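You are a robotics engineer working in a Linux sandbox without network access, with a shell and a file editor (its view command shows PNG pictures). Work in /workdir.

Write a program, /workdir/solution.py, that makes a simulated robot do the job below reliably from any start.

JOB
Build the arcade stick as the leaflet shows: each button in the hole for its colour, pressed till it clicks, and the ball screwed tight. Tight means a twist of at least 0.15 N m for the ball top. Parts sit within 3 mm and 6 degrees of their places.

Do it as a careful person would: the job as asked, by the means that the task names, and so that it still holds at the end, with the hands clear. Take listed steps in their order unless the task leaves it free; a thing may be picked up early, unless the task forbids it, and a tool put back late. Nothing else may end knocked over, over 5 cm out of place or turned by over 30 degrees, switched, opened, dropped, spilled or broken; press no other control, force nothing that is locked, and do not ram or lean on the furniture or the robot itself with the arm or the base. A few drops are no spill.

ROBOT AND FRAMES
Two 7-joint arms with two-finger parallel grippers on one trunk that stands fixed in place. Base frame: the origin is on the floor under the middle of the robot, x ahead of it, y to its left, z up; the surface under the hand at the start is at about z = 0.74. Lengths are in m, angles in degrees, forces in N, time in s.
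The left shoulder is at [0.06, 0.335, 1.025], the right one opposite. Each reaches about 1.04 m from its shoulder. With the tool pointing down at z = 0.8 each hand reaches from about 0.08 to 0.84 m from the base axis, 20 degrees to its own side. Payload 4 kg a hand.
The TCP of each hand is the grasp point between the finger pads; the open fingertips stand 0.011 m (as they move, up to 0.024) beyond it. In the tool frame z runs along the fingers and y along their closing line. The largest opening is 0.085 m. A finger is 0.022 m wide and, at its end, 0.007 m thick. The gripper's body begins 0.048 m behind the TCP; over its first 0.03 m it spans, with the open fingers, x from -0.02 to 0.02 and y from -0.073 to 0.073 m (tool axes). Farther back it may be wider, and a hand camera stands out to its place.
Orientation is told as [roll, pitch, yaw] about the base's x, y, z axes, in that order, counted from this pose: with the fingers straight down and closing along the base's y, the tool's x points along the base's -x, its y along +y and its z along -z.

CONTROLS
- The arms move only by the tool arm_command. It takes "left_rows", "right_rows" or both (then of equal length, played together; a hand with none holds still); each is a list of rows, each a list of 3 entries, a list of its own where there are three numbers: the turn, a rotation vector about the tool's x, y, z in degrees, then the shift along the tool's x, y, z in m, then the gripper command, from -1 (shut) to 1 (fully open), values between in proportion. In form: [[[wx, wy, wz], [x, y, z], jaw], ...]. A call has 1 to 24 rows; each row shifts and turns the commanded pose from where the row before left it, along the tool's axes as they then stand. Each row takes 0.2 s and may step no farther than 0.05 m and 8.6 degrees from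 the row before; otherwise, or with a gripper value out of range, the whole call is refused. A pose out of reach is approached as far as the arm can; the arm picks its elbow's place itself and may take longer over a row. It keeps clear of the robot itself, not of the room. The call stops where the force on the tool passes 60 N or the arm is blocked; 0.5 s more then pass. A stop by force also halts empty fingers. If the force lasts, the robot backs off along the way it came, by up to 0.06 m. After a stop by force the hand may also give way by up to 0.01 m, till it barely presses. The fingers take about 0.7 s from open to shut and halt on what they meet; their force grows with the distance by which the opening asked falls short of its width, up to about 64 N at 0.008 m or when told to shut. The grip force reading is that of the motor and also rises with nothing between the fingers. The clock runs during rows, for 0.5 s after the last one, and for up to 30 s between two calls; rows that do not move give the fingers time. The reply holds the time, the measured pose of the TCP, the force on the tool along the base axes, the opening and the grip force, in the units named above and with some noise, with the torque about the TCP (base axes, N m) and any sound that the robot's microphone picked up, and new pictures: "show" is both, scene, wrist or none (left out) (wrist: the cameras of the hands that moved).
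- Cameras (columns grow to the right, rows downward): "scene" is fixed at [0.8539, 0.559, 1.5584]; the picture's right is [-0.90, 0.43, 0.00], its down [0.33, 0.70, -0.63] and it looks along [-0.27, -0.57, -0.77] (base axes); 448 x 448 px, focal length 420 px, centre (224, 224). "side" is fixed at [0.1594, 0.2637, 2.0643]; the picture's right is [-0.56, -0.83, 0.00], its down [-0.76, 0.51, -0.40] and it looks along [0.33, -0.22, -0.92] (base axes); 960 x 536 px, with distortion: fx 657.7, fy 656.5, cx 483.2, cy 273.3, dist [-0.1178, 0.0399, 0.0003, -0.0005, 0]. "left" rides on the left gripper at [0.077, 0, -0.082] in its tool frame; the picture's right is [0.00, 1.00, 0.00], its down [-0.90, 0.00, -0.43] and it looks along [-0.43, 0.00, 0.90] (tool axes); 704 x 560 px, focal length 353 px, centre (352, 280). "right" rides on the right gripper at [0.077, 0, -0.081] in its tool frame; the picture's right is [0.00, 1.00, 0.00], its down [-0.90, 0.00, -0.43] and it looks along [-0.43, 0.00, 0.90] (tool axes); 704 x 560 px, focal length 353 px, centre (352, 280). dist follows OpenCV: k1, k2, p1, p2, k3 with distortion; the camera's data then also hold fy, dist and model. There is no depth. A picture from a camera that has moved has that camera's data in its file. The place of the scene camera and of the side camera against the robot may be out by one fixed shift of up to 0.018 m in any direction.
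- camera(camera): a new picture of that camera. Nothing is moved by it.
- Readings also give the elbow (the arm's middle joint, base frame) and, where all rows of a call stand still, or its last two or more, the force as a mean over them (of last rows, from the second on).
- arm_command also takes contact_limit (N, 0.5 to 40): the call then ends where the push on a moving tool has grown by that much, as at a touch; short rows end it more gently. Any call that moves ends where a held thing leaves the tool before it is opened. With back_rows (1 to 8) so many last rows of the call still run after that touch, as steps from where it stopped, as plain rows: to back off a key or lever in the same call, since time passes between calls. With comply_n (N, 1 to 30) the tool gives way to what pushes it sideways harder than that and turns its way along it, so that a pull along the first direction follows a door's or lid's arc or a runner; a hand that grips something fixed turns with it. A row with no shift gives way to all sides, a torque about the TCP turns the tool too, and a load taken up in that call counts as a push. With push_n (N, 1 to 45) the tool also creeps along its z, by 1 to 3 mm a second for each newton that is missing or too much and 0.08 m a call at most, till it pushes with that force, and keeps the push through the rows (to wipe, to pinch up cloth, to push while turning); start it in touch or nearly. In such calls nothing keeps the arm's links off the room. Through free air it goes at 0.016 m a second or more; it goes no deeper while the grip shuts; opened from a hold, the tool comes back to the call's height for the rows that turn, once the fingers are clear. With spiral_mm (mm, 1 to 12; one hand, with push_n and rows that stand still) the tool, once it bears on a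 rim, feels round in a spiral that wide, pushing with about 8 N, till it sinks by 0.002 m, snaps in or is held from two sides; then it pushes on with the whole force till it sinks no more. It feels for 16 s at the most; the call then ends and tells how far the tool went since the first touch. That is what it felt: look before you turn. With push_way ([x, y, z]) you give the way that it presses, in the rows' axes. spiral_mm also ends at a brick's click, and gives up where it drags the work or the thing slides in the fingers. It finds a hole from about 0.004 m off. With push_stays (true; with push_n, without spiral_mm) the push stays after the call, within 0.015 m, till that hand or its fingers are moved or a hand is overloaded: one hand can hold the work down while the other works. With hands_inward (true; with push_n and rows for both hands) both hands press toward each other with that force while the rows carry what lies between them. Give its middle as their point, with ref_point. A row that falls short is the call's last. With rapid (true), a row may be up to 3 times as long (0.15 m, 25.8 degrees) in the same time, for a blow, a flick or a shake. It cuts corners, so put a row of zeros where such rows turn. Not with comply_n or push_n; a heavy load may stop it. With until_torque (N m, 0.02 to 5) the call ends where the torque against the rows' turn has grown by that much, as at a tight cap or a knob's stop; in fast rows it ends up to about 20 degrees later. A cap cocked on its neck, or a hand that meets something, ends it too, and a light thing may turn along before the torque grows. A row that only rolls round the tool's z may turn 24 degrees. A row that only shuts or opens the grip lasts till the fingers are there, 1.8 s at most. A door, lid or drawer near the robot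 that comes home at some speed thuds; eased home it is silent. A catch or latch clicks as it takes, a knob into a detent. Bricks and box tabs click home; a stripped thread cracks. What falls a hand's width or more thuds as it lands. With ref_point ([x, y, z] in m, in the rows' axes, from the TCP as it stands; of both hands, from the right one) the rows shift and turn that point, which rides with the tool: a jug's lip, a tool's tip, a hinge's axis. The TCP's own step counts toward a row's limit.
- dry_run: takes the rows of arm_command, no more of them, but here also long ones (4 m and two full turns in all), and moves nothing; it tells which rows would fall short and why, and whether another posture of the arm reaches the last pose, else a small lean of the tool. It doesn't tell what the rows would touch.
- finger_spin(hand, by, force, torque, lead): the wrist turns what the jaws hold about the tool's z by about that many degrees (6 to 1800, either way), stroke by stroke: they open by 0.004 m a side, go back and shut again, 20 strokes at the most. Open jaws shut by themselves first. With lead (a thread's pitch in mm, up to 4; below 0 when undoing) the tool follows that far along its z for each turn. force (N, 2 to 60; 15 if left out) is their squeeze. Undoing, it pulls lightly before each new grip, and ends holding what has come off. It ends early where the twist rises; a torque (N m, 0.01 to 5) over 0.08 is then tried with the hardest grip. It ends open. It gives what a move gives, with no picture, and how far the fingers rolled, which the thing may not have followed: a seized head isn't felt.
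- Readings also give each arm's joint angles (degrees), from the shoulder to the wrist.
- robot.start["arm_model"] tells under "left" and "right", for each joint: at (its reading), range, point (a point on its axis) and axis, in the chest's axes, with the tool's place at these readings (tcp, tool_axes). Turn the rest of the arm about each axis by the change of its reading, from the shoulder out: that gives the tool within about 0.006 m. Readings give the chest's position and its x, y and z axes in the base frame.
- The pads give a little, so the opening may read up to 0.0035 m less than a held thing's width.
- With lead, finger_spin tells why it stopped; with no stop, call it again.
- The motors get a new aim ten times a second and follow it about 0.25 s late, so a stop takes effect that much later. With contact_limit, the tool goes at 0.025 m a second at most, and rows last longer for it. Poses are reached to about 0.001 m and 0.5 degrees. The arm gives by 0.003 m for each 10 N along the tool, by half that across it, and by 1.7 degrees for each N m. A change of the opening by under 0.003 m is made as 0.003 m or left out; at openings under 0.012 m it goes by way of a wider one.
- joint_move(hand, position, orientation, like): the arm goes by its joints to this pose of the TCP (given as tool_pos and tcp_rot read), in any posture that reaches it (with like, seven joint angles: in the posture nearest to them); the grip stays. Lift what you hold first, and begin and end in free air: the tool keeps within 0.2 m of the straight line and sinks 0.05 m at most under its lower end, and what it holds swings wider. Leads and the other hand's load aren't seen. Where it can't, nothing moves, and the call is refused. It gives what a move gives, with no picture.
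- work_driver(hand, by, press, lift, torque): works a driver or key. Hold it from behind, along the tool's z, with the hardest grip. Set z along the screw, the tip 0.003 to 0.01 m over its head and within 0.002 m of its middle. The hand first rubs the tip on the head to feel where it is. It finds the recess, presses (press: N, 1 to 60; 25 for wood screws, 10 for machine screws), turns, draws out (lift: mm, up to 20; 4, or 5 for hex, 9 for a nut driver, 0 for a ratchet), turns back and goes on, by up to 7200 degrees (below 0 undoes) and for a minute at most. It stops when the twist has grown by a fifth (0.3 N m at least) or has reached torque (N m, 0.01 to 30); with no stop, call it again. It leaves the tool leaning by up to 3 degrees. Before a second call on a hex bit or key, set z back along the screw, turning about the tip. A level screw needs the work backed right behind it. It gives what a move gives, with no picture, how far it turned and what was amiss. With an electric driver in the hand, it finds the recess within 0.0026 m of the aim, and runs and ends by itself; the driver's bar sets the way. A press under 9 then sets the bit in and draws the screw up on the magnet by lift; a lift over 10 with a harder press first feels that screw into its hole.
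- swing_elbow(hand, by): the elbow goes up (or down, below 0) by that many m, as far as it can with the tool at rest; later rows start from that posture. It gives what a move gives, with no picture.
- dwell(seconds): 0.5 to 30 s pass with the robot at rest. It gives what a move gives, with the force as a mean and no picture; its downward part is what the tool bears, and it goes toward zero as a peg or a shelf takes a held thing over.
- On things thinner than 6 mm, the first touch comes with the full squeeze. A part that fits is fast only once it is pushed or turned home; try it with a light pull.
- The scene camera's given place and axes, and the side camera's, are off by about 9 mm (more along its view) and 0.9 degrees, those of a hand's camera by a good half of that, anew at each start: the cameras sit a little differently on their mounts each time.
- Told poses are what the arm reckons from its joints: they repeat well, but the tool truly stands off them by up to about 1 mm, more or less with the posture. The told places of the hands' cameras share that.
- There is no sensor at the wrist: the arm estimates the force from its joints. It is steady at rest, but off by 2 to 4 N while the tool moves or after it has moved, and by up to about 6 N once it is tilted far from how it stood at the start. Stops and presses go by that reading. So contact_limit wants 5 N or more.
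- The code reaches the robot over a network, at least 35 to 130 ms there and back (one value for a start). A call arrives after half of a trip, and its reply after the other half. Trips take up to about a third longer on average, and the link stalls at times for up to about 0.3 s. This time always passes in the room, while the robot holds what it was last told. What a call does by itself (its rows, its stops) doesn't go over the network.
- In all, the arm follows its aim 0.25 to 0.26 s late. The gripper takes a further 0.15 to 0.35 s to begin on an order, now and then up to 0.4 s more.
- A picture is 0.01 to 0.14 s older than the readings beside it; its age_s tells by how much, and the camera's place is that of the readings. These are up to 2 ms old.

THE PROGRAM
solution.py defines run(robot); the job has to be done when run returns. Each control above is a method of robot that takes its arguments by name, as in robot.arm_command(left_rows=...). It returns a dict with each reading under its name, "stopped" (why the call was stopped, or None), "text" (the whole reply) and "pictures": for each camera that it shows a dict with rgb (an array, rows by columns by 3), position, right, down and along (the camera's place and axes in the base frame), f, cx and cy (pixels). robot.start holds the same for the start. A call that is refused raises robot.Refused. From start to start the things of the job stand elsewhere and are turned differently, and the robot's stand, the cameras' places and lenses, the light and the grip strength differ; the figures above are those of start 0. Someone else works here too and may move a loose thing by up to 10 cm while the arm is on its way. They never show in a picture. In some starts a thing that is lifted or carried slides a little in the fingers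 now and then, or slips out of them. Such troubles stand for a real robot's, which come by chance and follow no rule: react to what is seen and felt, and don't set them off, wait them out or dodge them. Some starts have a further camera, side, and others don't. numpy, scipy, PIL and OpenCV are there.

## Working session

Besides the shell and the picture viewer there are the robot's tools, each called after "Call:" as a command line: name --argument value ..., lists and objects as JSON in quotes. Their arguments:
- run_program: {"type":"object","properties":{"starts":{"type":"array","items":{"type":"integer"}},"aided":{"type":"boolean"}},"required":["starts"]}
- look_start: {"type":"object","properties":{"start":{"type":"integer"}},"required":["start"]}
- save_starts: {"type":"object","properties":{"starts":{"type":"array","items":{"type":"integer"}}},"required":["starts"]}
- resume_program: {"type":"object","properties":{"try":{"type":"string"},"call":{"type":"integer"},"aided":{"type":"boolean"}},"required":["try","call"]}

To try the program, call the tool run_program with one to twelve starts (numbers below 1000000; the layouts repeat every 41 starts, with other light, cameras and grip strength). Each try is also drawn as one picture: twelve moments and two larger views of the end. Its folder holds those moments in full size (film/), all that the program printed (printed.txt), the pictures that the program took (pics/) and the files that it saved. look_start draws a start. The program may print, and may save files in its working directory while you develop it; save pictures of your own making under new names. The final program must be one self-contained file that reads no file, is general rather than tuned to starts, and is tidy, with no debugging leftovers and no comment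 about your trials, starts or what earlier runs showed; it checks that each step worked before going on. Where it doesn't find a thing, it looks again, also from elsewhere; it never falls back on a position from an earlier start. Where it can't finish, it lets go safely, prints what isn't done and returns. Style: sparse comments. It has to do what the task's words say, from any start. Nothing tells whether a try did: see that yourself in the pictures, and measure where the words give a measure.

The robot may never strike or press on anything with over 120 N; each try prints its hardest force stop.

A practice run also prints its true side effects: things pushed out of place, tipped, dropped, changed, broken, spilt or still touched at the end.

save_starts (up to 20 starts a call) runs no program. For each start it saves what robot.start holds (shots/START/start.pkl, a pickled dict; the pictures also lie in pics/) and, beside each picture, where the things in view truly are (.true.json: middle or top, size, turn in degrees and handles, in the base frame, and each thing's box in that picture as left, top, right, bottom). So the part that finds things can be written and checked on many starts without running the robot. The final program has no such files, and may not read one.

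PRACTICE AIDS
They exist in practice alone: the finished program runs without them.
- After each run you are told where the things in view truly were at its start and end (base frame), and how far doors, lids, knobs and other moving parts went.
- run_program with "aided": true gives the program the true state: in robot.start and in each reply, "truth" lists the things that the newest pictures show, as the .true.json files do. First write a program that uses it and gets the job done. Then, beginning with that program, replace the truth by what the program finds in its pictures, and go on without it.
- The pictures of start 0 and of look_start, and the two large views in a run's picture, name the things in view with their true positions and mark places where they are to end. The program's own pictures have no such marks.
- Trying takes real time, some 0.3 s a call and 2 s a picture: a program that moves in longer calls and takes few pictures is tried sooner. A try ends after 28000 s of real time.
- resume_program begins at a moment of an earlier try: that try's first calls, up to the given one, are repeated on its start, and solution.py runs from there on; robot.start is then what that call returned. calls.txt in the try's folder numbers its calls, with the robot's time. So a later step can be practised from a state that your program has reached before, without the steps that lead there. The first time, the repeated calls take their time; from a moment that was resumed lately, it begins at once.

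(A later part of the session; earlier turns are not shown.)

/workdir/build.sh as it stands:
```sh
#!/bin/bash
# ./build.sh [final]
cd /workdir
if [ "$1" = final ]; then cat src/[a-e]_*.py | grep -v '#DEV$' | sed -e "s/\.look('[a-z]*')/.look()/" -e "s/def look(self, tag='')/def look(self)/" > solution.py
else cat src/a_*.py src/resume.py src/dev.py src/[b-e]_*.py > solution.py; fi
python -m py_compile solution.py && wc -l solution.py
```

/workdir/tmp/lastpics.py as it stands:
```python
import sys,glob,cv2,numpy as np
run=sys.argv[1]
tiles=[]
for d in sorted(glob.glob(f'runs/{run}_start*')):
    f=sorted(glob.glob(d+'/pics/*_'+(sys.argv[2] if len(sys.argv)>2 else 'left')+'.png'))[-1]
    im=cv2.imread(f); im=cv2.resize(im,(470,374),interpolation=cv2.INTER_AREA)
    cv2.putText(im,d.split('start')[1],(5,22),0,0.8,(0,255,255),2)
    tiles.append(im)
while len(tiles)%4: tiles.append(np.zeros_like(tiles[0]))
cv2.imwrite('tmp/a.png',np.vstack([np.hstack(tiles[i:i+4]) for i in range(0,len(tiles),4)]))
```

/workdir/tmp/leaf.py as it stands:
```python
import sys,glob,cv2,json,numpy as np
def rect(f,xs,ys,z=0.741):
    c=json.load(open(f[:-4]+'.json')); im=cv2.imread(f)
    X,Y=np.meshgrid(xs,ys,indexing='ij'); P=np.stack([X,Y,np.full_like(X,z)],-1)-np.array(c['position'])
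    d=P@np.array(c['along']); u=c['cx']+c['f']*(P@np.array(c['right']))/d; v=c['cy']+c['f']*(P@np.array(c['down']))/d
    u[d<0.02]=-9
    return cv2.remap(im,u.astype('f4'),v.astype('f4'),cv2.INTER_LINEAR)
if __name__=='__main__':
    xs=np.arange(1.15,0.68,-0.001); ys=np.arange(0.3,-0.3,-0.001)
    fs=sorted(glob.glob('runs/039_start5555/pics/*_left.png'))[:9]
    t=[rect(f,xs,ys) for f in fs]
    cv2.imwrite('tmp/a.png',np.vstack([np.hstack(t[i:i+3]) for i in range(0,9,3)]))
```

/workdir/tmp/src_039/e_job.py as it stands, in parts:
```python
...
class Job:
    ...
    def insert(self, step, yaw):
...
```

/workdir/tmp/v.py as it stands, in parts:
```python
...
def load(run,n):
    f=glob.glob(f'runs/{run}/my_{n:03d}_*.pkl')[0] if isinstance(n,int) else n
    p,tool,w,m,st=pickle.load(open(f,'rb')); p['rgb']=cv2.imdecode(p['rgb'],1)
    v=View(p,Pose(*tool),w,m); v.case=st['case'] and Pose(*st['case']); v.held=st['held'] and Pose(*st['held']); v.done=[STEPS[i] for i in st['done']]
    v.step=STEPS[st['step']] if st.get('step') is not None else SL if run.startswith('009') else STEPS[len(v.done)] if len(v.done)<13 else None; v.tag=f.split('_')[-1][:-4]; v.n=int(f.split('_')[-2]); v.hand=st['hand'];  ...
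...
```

View /workdir/tmp/a.png

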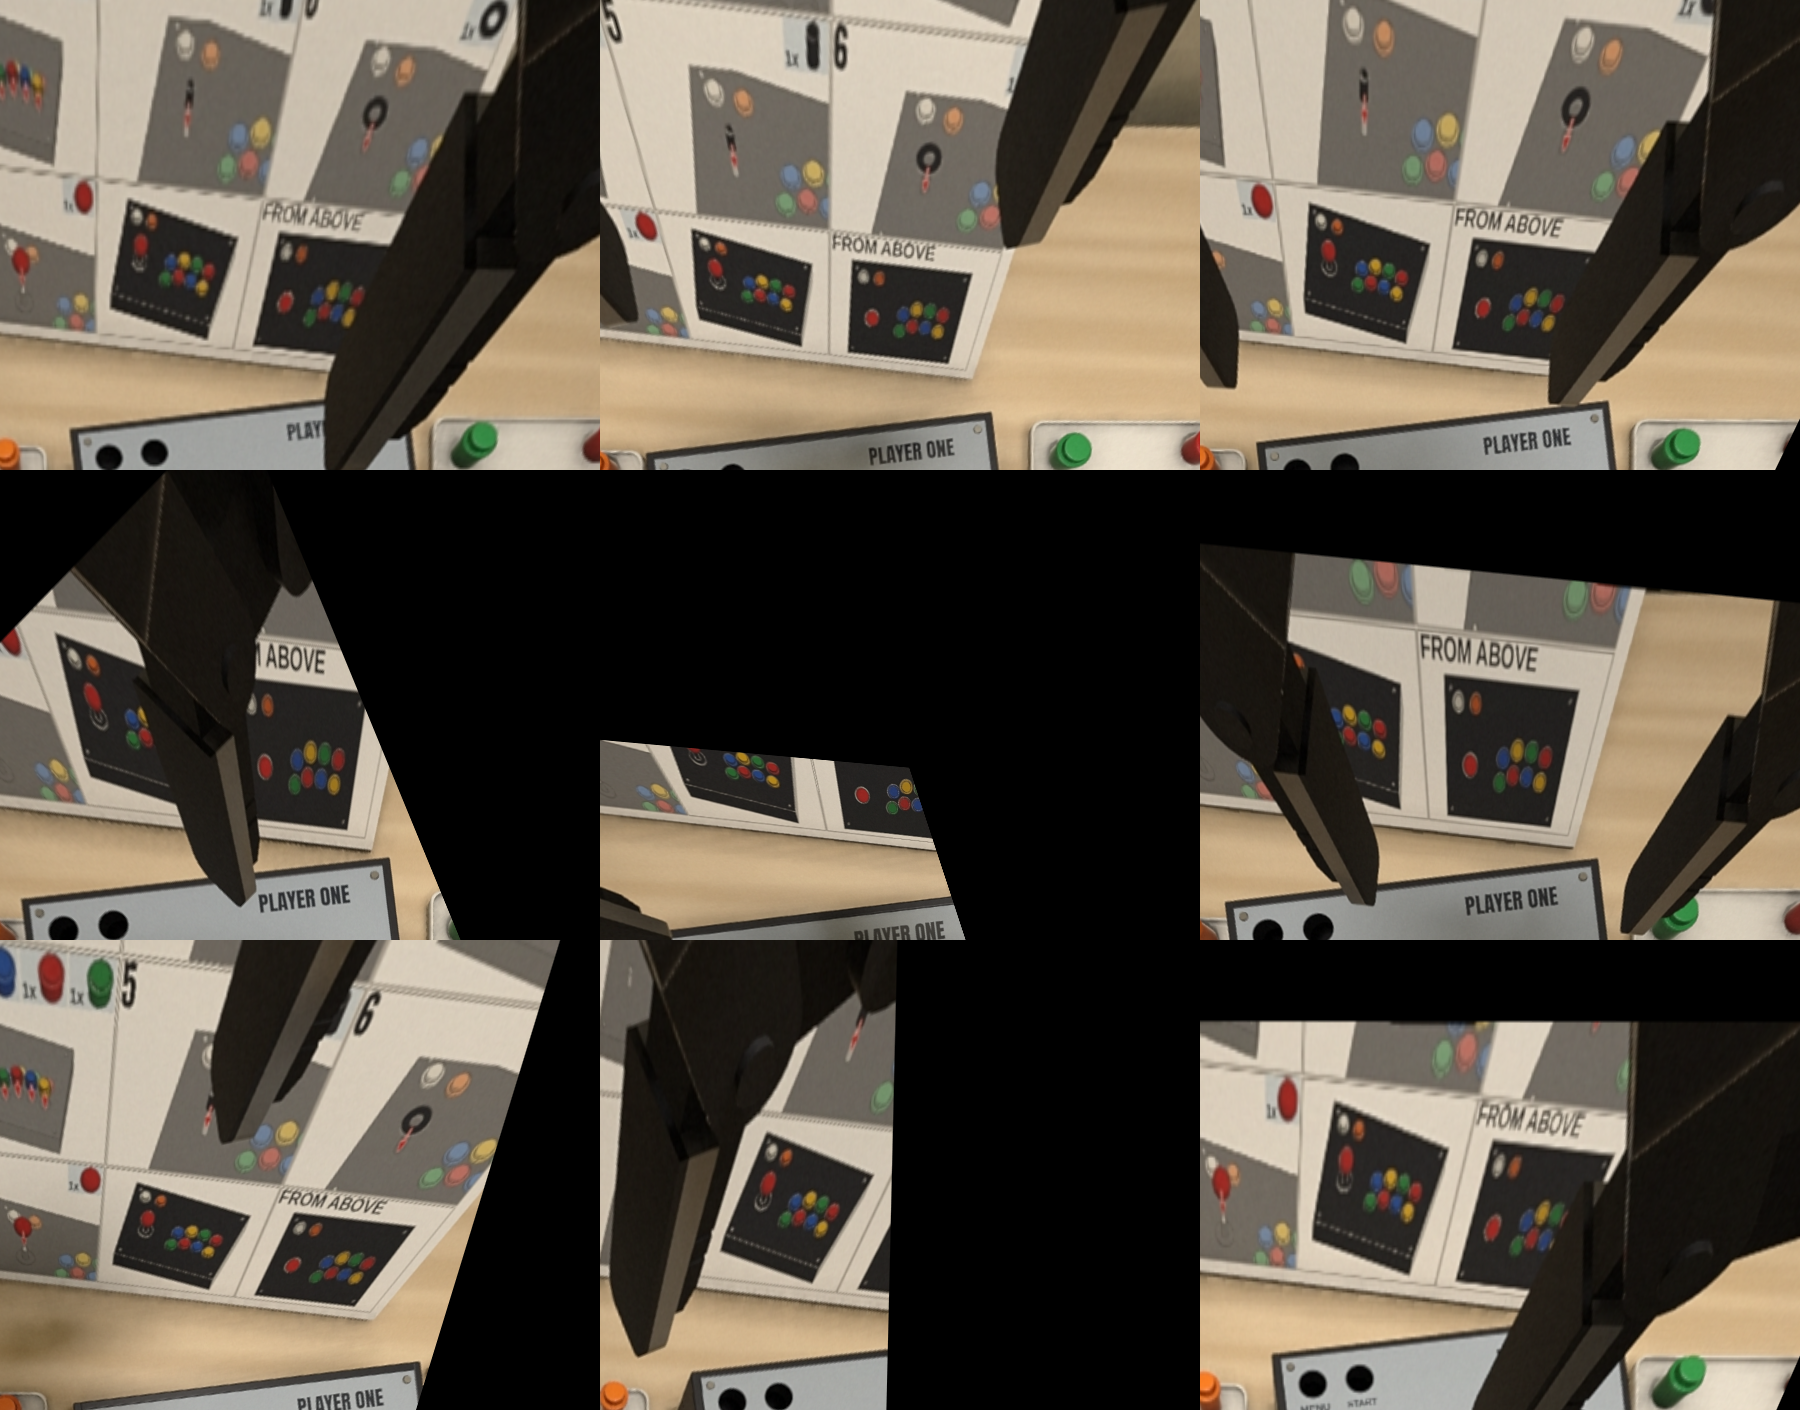

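```bash
cd /workdir; cat > tmp/leaf2.py <<'E'
import sys,glob,cv2,json,numpy as np
sys.path.insert(0,'tmp')
from leaf import rect
best={}
for d in sorted(glob.glob('runs/0*_start*')):
    run=int(d.split('/')[1][:3]); s=int(d.split('start')[1])
    fs=sorted(glob.glob(d+'/pics/*_left.png'))
    if run<14 or len(fs)<6: continue
    c=json.load(open(fs[1][:-4]+'.json'))
    if abs(c['position'][0]-0.537)>0.02 or abs(c['position'][1]-0.049)>0.03: continue
    best[s%41]=(s,fs[1])
print(len(best),[k for k in range(41) if k not in best])
xs=np.arange(1.02,0.76,-0.001); ys=np.arange(0.22,-0.18,-0.001)
t=[]
for k in sorted(best):
    im=rect(best[k][1],xs,ys)[:260,:400].copy(); cv2.putText(im,f'{k}:{best[k][0]}',(3,18),0,0.6,(255,0,255),2); t.append(im)
while len(t)%5: t.append(np.zeros_like(t[0]))
rows=[np.hstack(t[i:i+5]) for i in range(0,len(t),5)]
cv2.imwrite('tmp/a.png',np.vstack(rows[:5])); cv2.imwrite('tmp/b.png',np.vstack(rows[5:]))
E
python tmp/leaf2.py
```

```text
41 []
```

View /workdir/tmp/a.png

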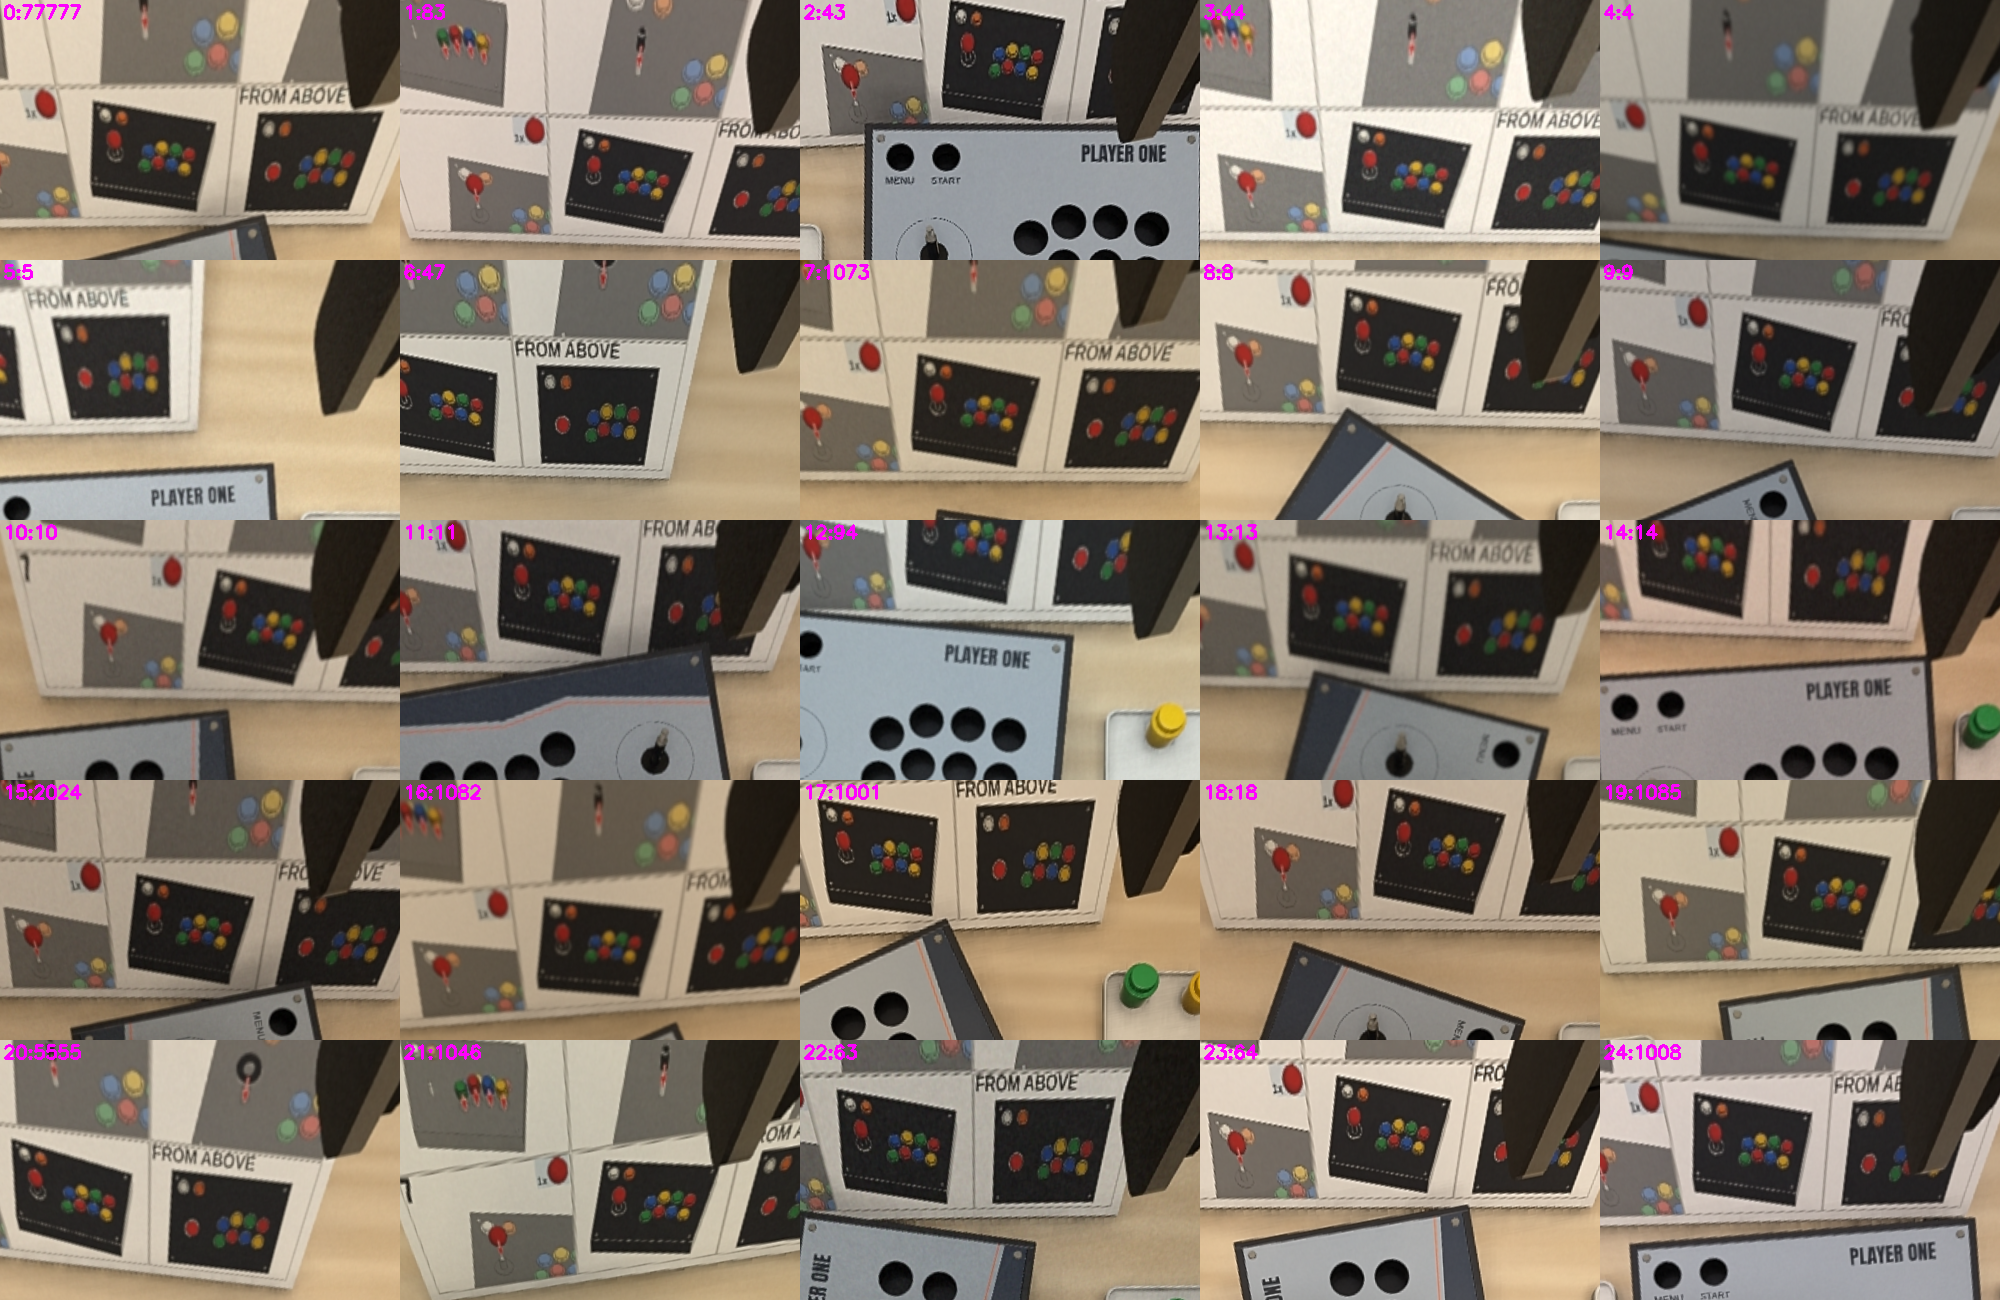

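View /workdir/tmp/b.png

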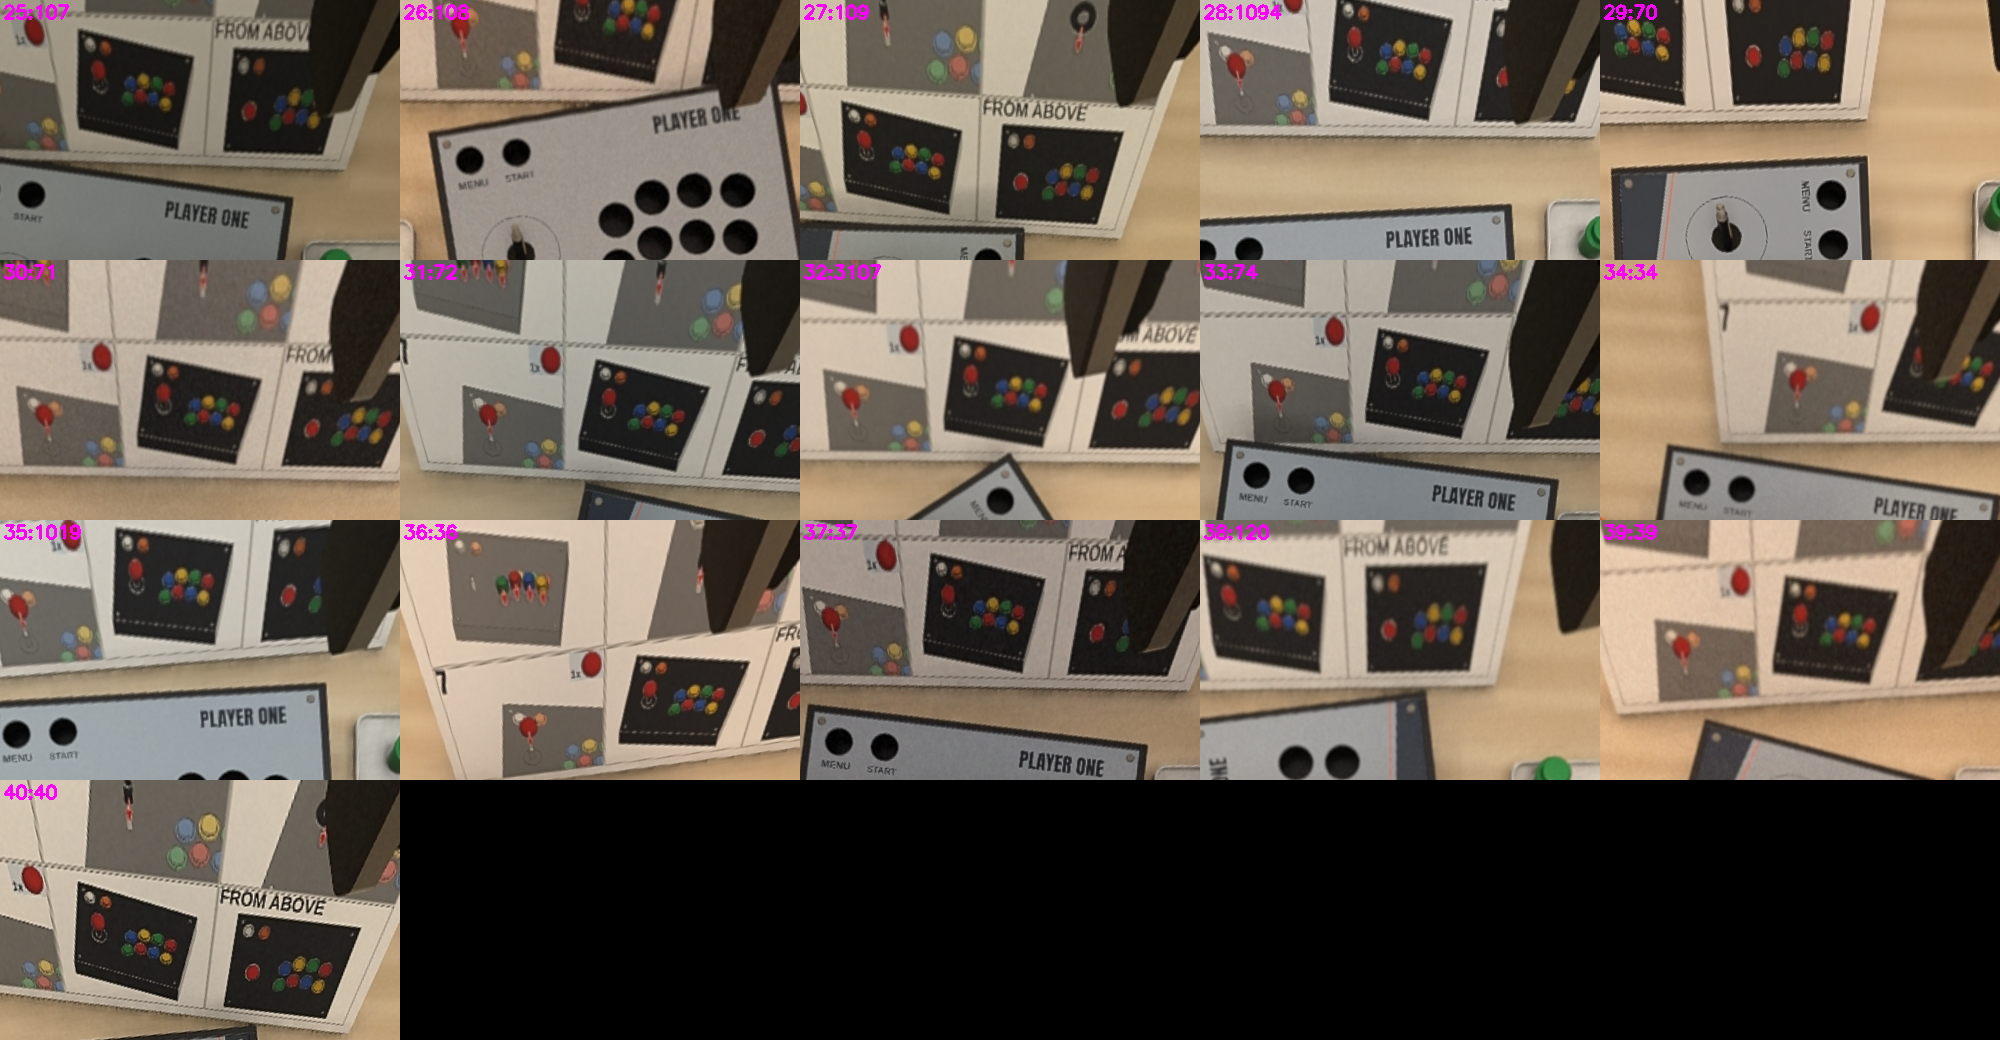

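```bash
cd /workdir; python - <<'E'
import glob,json,pickle,collections
wall=collections.defaultdict(set)
for f in glob.glob('shots/*/pics/*.true.json'):
    s=int(f.split('/')[1])
    for t in json.load(open(f))['things']:
        if 'letter' in t['name'] and 'bottom' in t['name']: wall[s%41].add(tuple(t['centre'][:2]))
        if t['name']=='network plug': wall[s%41].add((round(t['centre'][0]-0.019,3),round(t['centre'][1]-0.168,3)))
by=collections.defaultdict(list)
for k,v in wall.items(): by[sorted(v)[0]].append(k)
for k in sorted(by): print(k,sorted(by[k]))
tried={1001,1019,1032,1069,1073,1094,1008,1016,1041,1046,1082,1085,1000,1005}
rows=[]
for s in range(1000,1100):
    if s in tried: continue
    d=pickle.load(open(f'shots/{s}/start.pkl','rb'))
    rows.append((d['right_elbow'][1],s,s%41,sorted(wall[s%41])[:1],[round(x) for x in d['right_joint angles']],[round(x) for x in d['left_joint angles']]))
for r in sorted(rows)[:14]: print(r)
for r in rows:
    if r[1] in (1044,1051,1057,1097) or r[4][1]<0 or r[5][1]<0: print('odd',r)
E
```

```text
(0.547, -0.606) [3, 7, 15, 16, 21, 30, 31, 32]
(0.547, -0.556) [0, 1, 20, 36, 40]
(0.547, -0.506) [4, 6, 27]
(0.597, -0.656) [19]
(0.597, -0.606) [23, 24, 34]
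(0.597, -0.556) [8, 9, 10, 11, 13, 18, 33, 37, 39]
(0.597, -0.506) [5, 22, 25, 38]
(0.647, -0.606) [2, 26]
(0.647, -0.556) [14, 28, 29, 35]
(0.647, -0.506) [12, 17]
(-0.5219, 1048, 23, [(0.597, -0.606)], [-45, 39, -87, 93, 39, 86, 135], [11, 21, -28, 78, 10, 83, 141])
(-0.5109, 1026, 1, [(0.547, -0.556)], [-42, 39, -85, 92, 39, 85, 135], [-3, 17, -37, 87, 10, 79, 145])
(-0.5082, 1059, 34, [(0.597, -0.606)], [-41, 39, -84, 92, 39, 85, 135], [6, 34, -33, 73, 18, 78, 142])
(-0.508, 1096, 30, [(0.547, -0.606)], [-44, 36, -86, 90, 36, 88, 138], [9, 16, -22, 81, 6, 85, 149])
(-0.505, 1062, 37, [(0.597, -0.556)], [-41, 38, -84, 91, 38, 85, 135], [-5, 30, -41, 77, 20, 80, 144])
(-0.503, 1056, 31, [(0.547, -0.606)], [-39, 39, -70, 82, 37, 84, 150], [12, 18, -22, 78, 7, 86, 146])
(-0.502, 1028, 3, [(0.547, -0.606)], [-52, 31, -88, 86, 31, 92, 146], [8, 32, -29, 70, 15, 82, 145])
(-0.502, 1064, 39, [(0.597, -0.556)], [-39, 39, -70, 82, 37, 84, 150], [13, 20, -25, 74, 8, 88, 143])
(-0.5001, 1061, 36, [(0.547, -0.556)], [-43, 35, -84, 88, 35, 88, 139], [7, 20, -30, 84, 10, 79, 142])
(-0.5, 1092, 26, [(0.647, -0.606)], [-39, 39, -70, 81, 36, 84, 150], [15, 22, -24, 79, 9, 81, 142])
(-0.498, 1089, 23, [(0.597, -0.606)], [-49, 31, -86, 86, 31, 91, 145], [-16, 36, -63, 76, 32, 87, 136])
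(-0.495, 1081, 15, [(0.547, -0.606)], [-44, 34, -85, 84, 34, 92, 141], [8, 19, -27, 86, 9, 77, 144])
(-0.4919, 1040, 15, [(0.547, -0.606)], [-42, 34, -78, 93, 33, 81, 141], [11, 36, -31, 68, 18, 80, 140])
(-0.4901, 1049, 24, [(0.597, -0.606)], [-38, 36, -81, 88, 36, 86, 137], [8, 35, -33, 70, 18, 80, 141])
odd (-0.268, 1044, 19, [(0.597, -0.656)], [25, 22, 52, 94, -18, 73, -150], [9, 35, -31, 69, 18, 80, 141])
odd (-0.234, 1051, 26, [(0.647, -0.606)], [29, 30, 61, 80, -26, 84, -149], [2, 29, -27, 80, 13, 74, 149])
odd (-0.2137, 1057, 32, [(0.547, -0.606)], [35, 30, 62, 87, -26, 79, -151], [8, 32, -28, 71, 15, 81, 145])
odd (-0.2409, 1097, 31, [(0.547, -0.606)], [30, 26, 55, 88, -22, 77, -153], [19, 23, -22, 72, 8, 87, 140])
```

```bash
cd /workdir; ./build.sh; python - <<'E'
for k in (4,6,27,22,12,17,11,2): print(k,[s for s in range(20000,20041) if s%41==k])
E
```

```text
1588 solution.py
4 [20012]
6 [20014]
27 [20035]
22 [20030]
12 [20020]
17 [20025]
11 [20019]
2 [20010]
```

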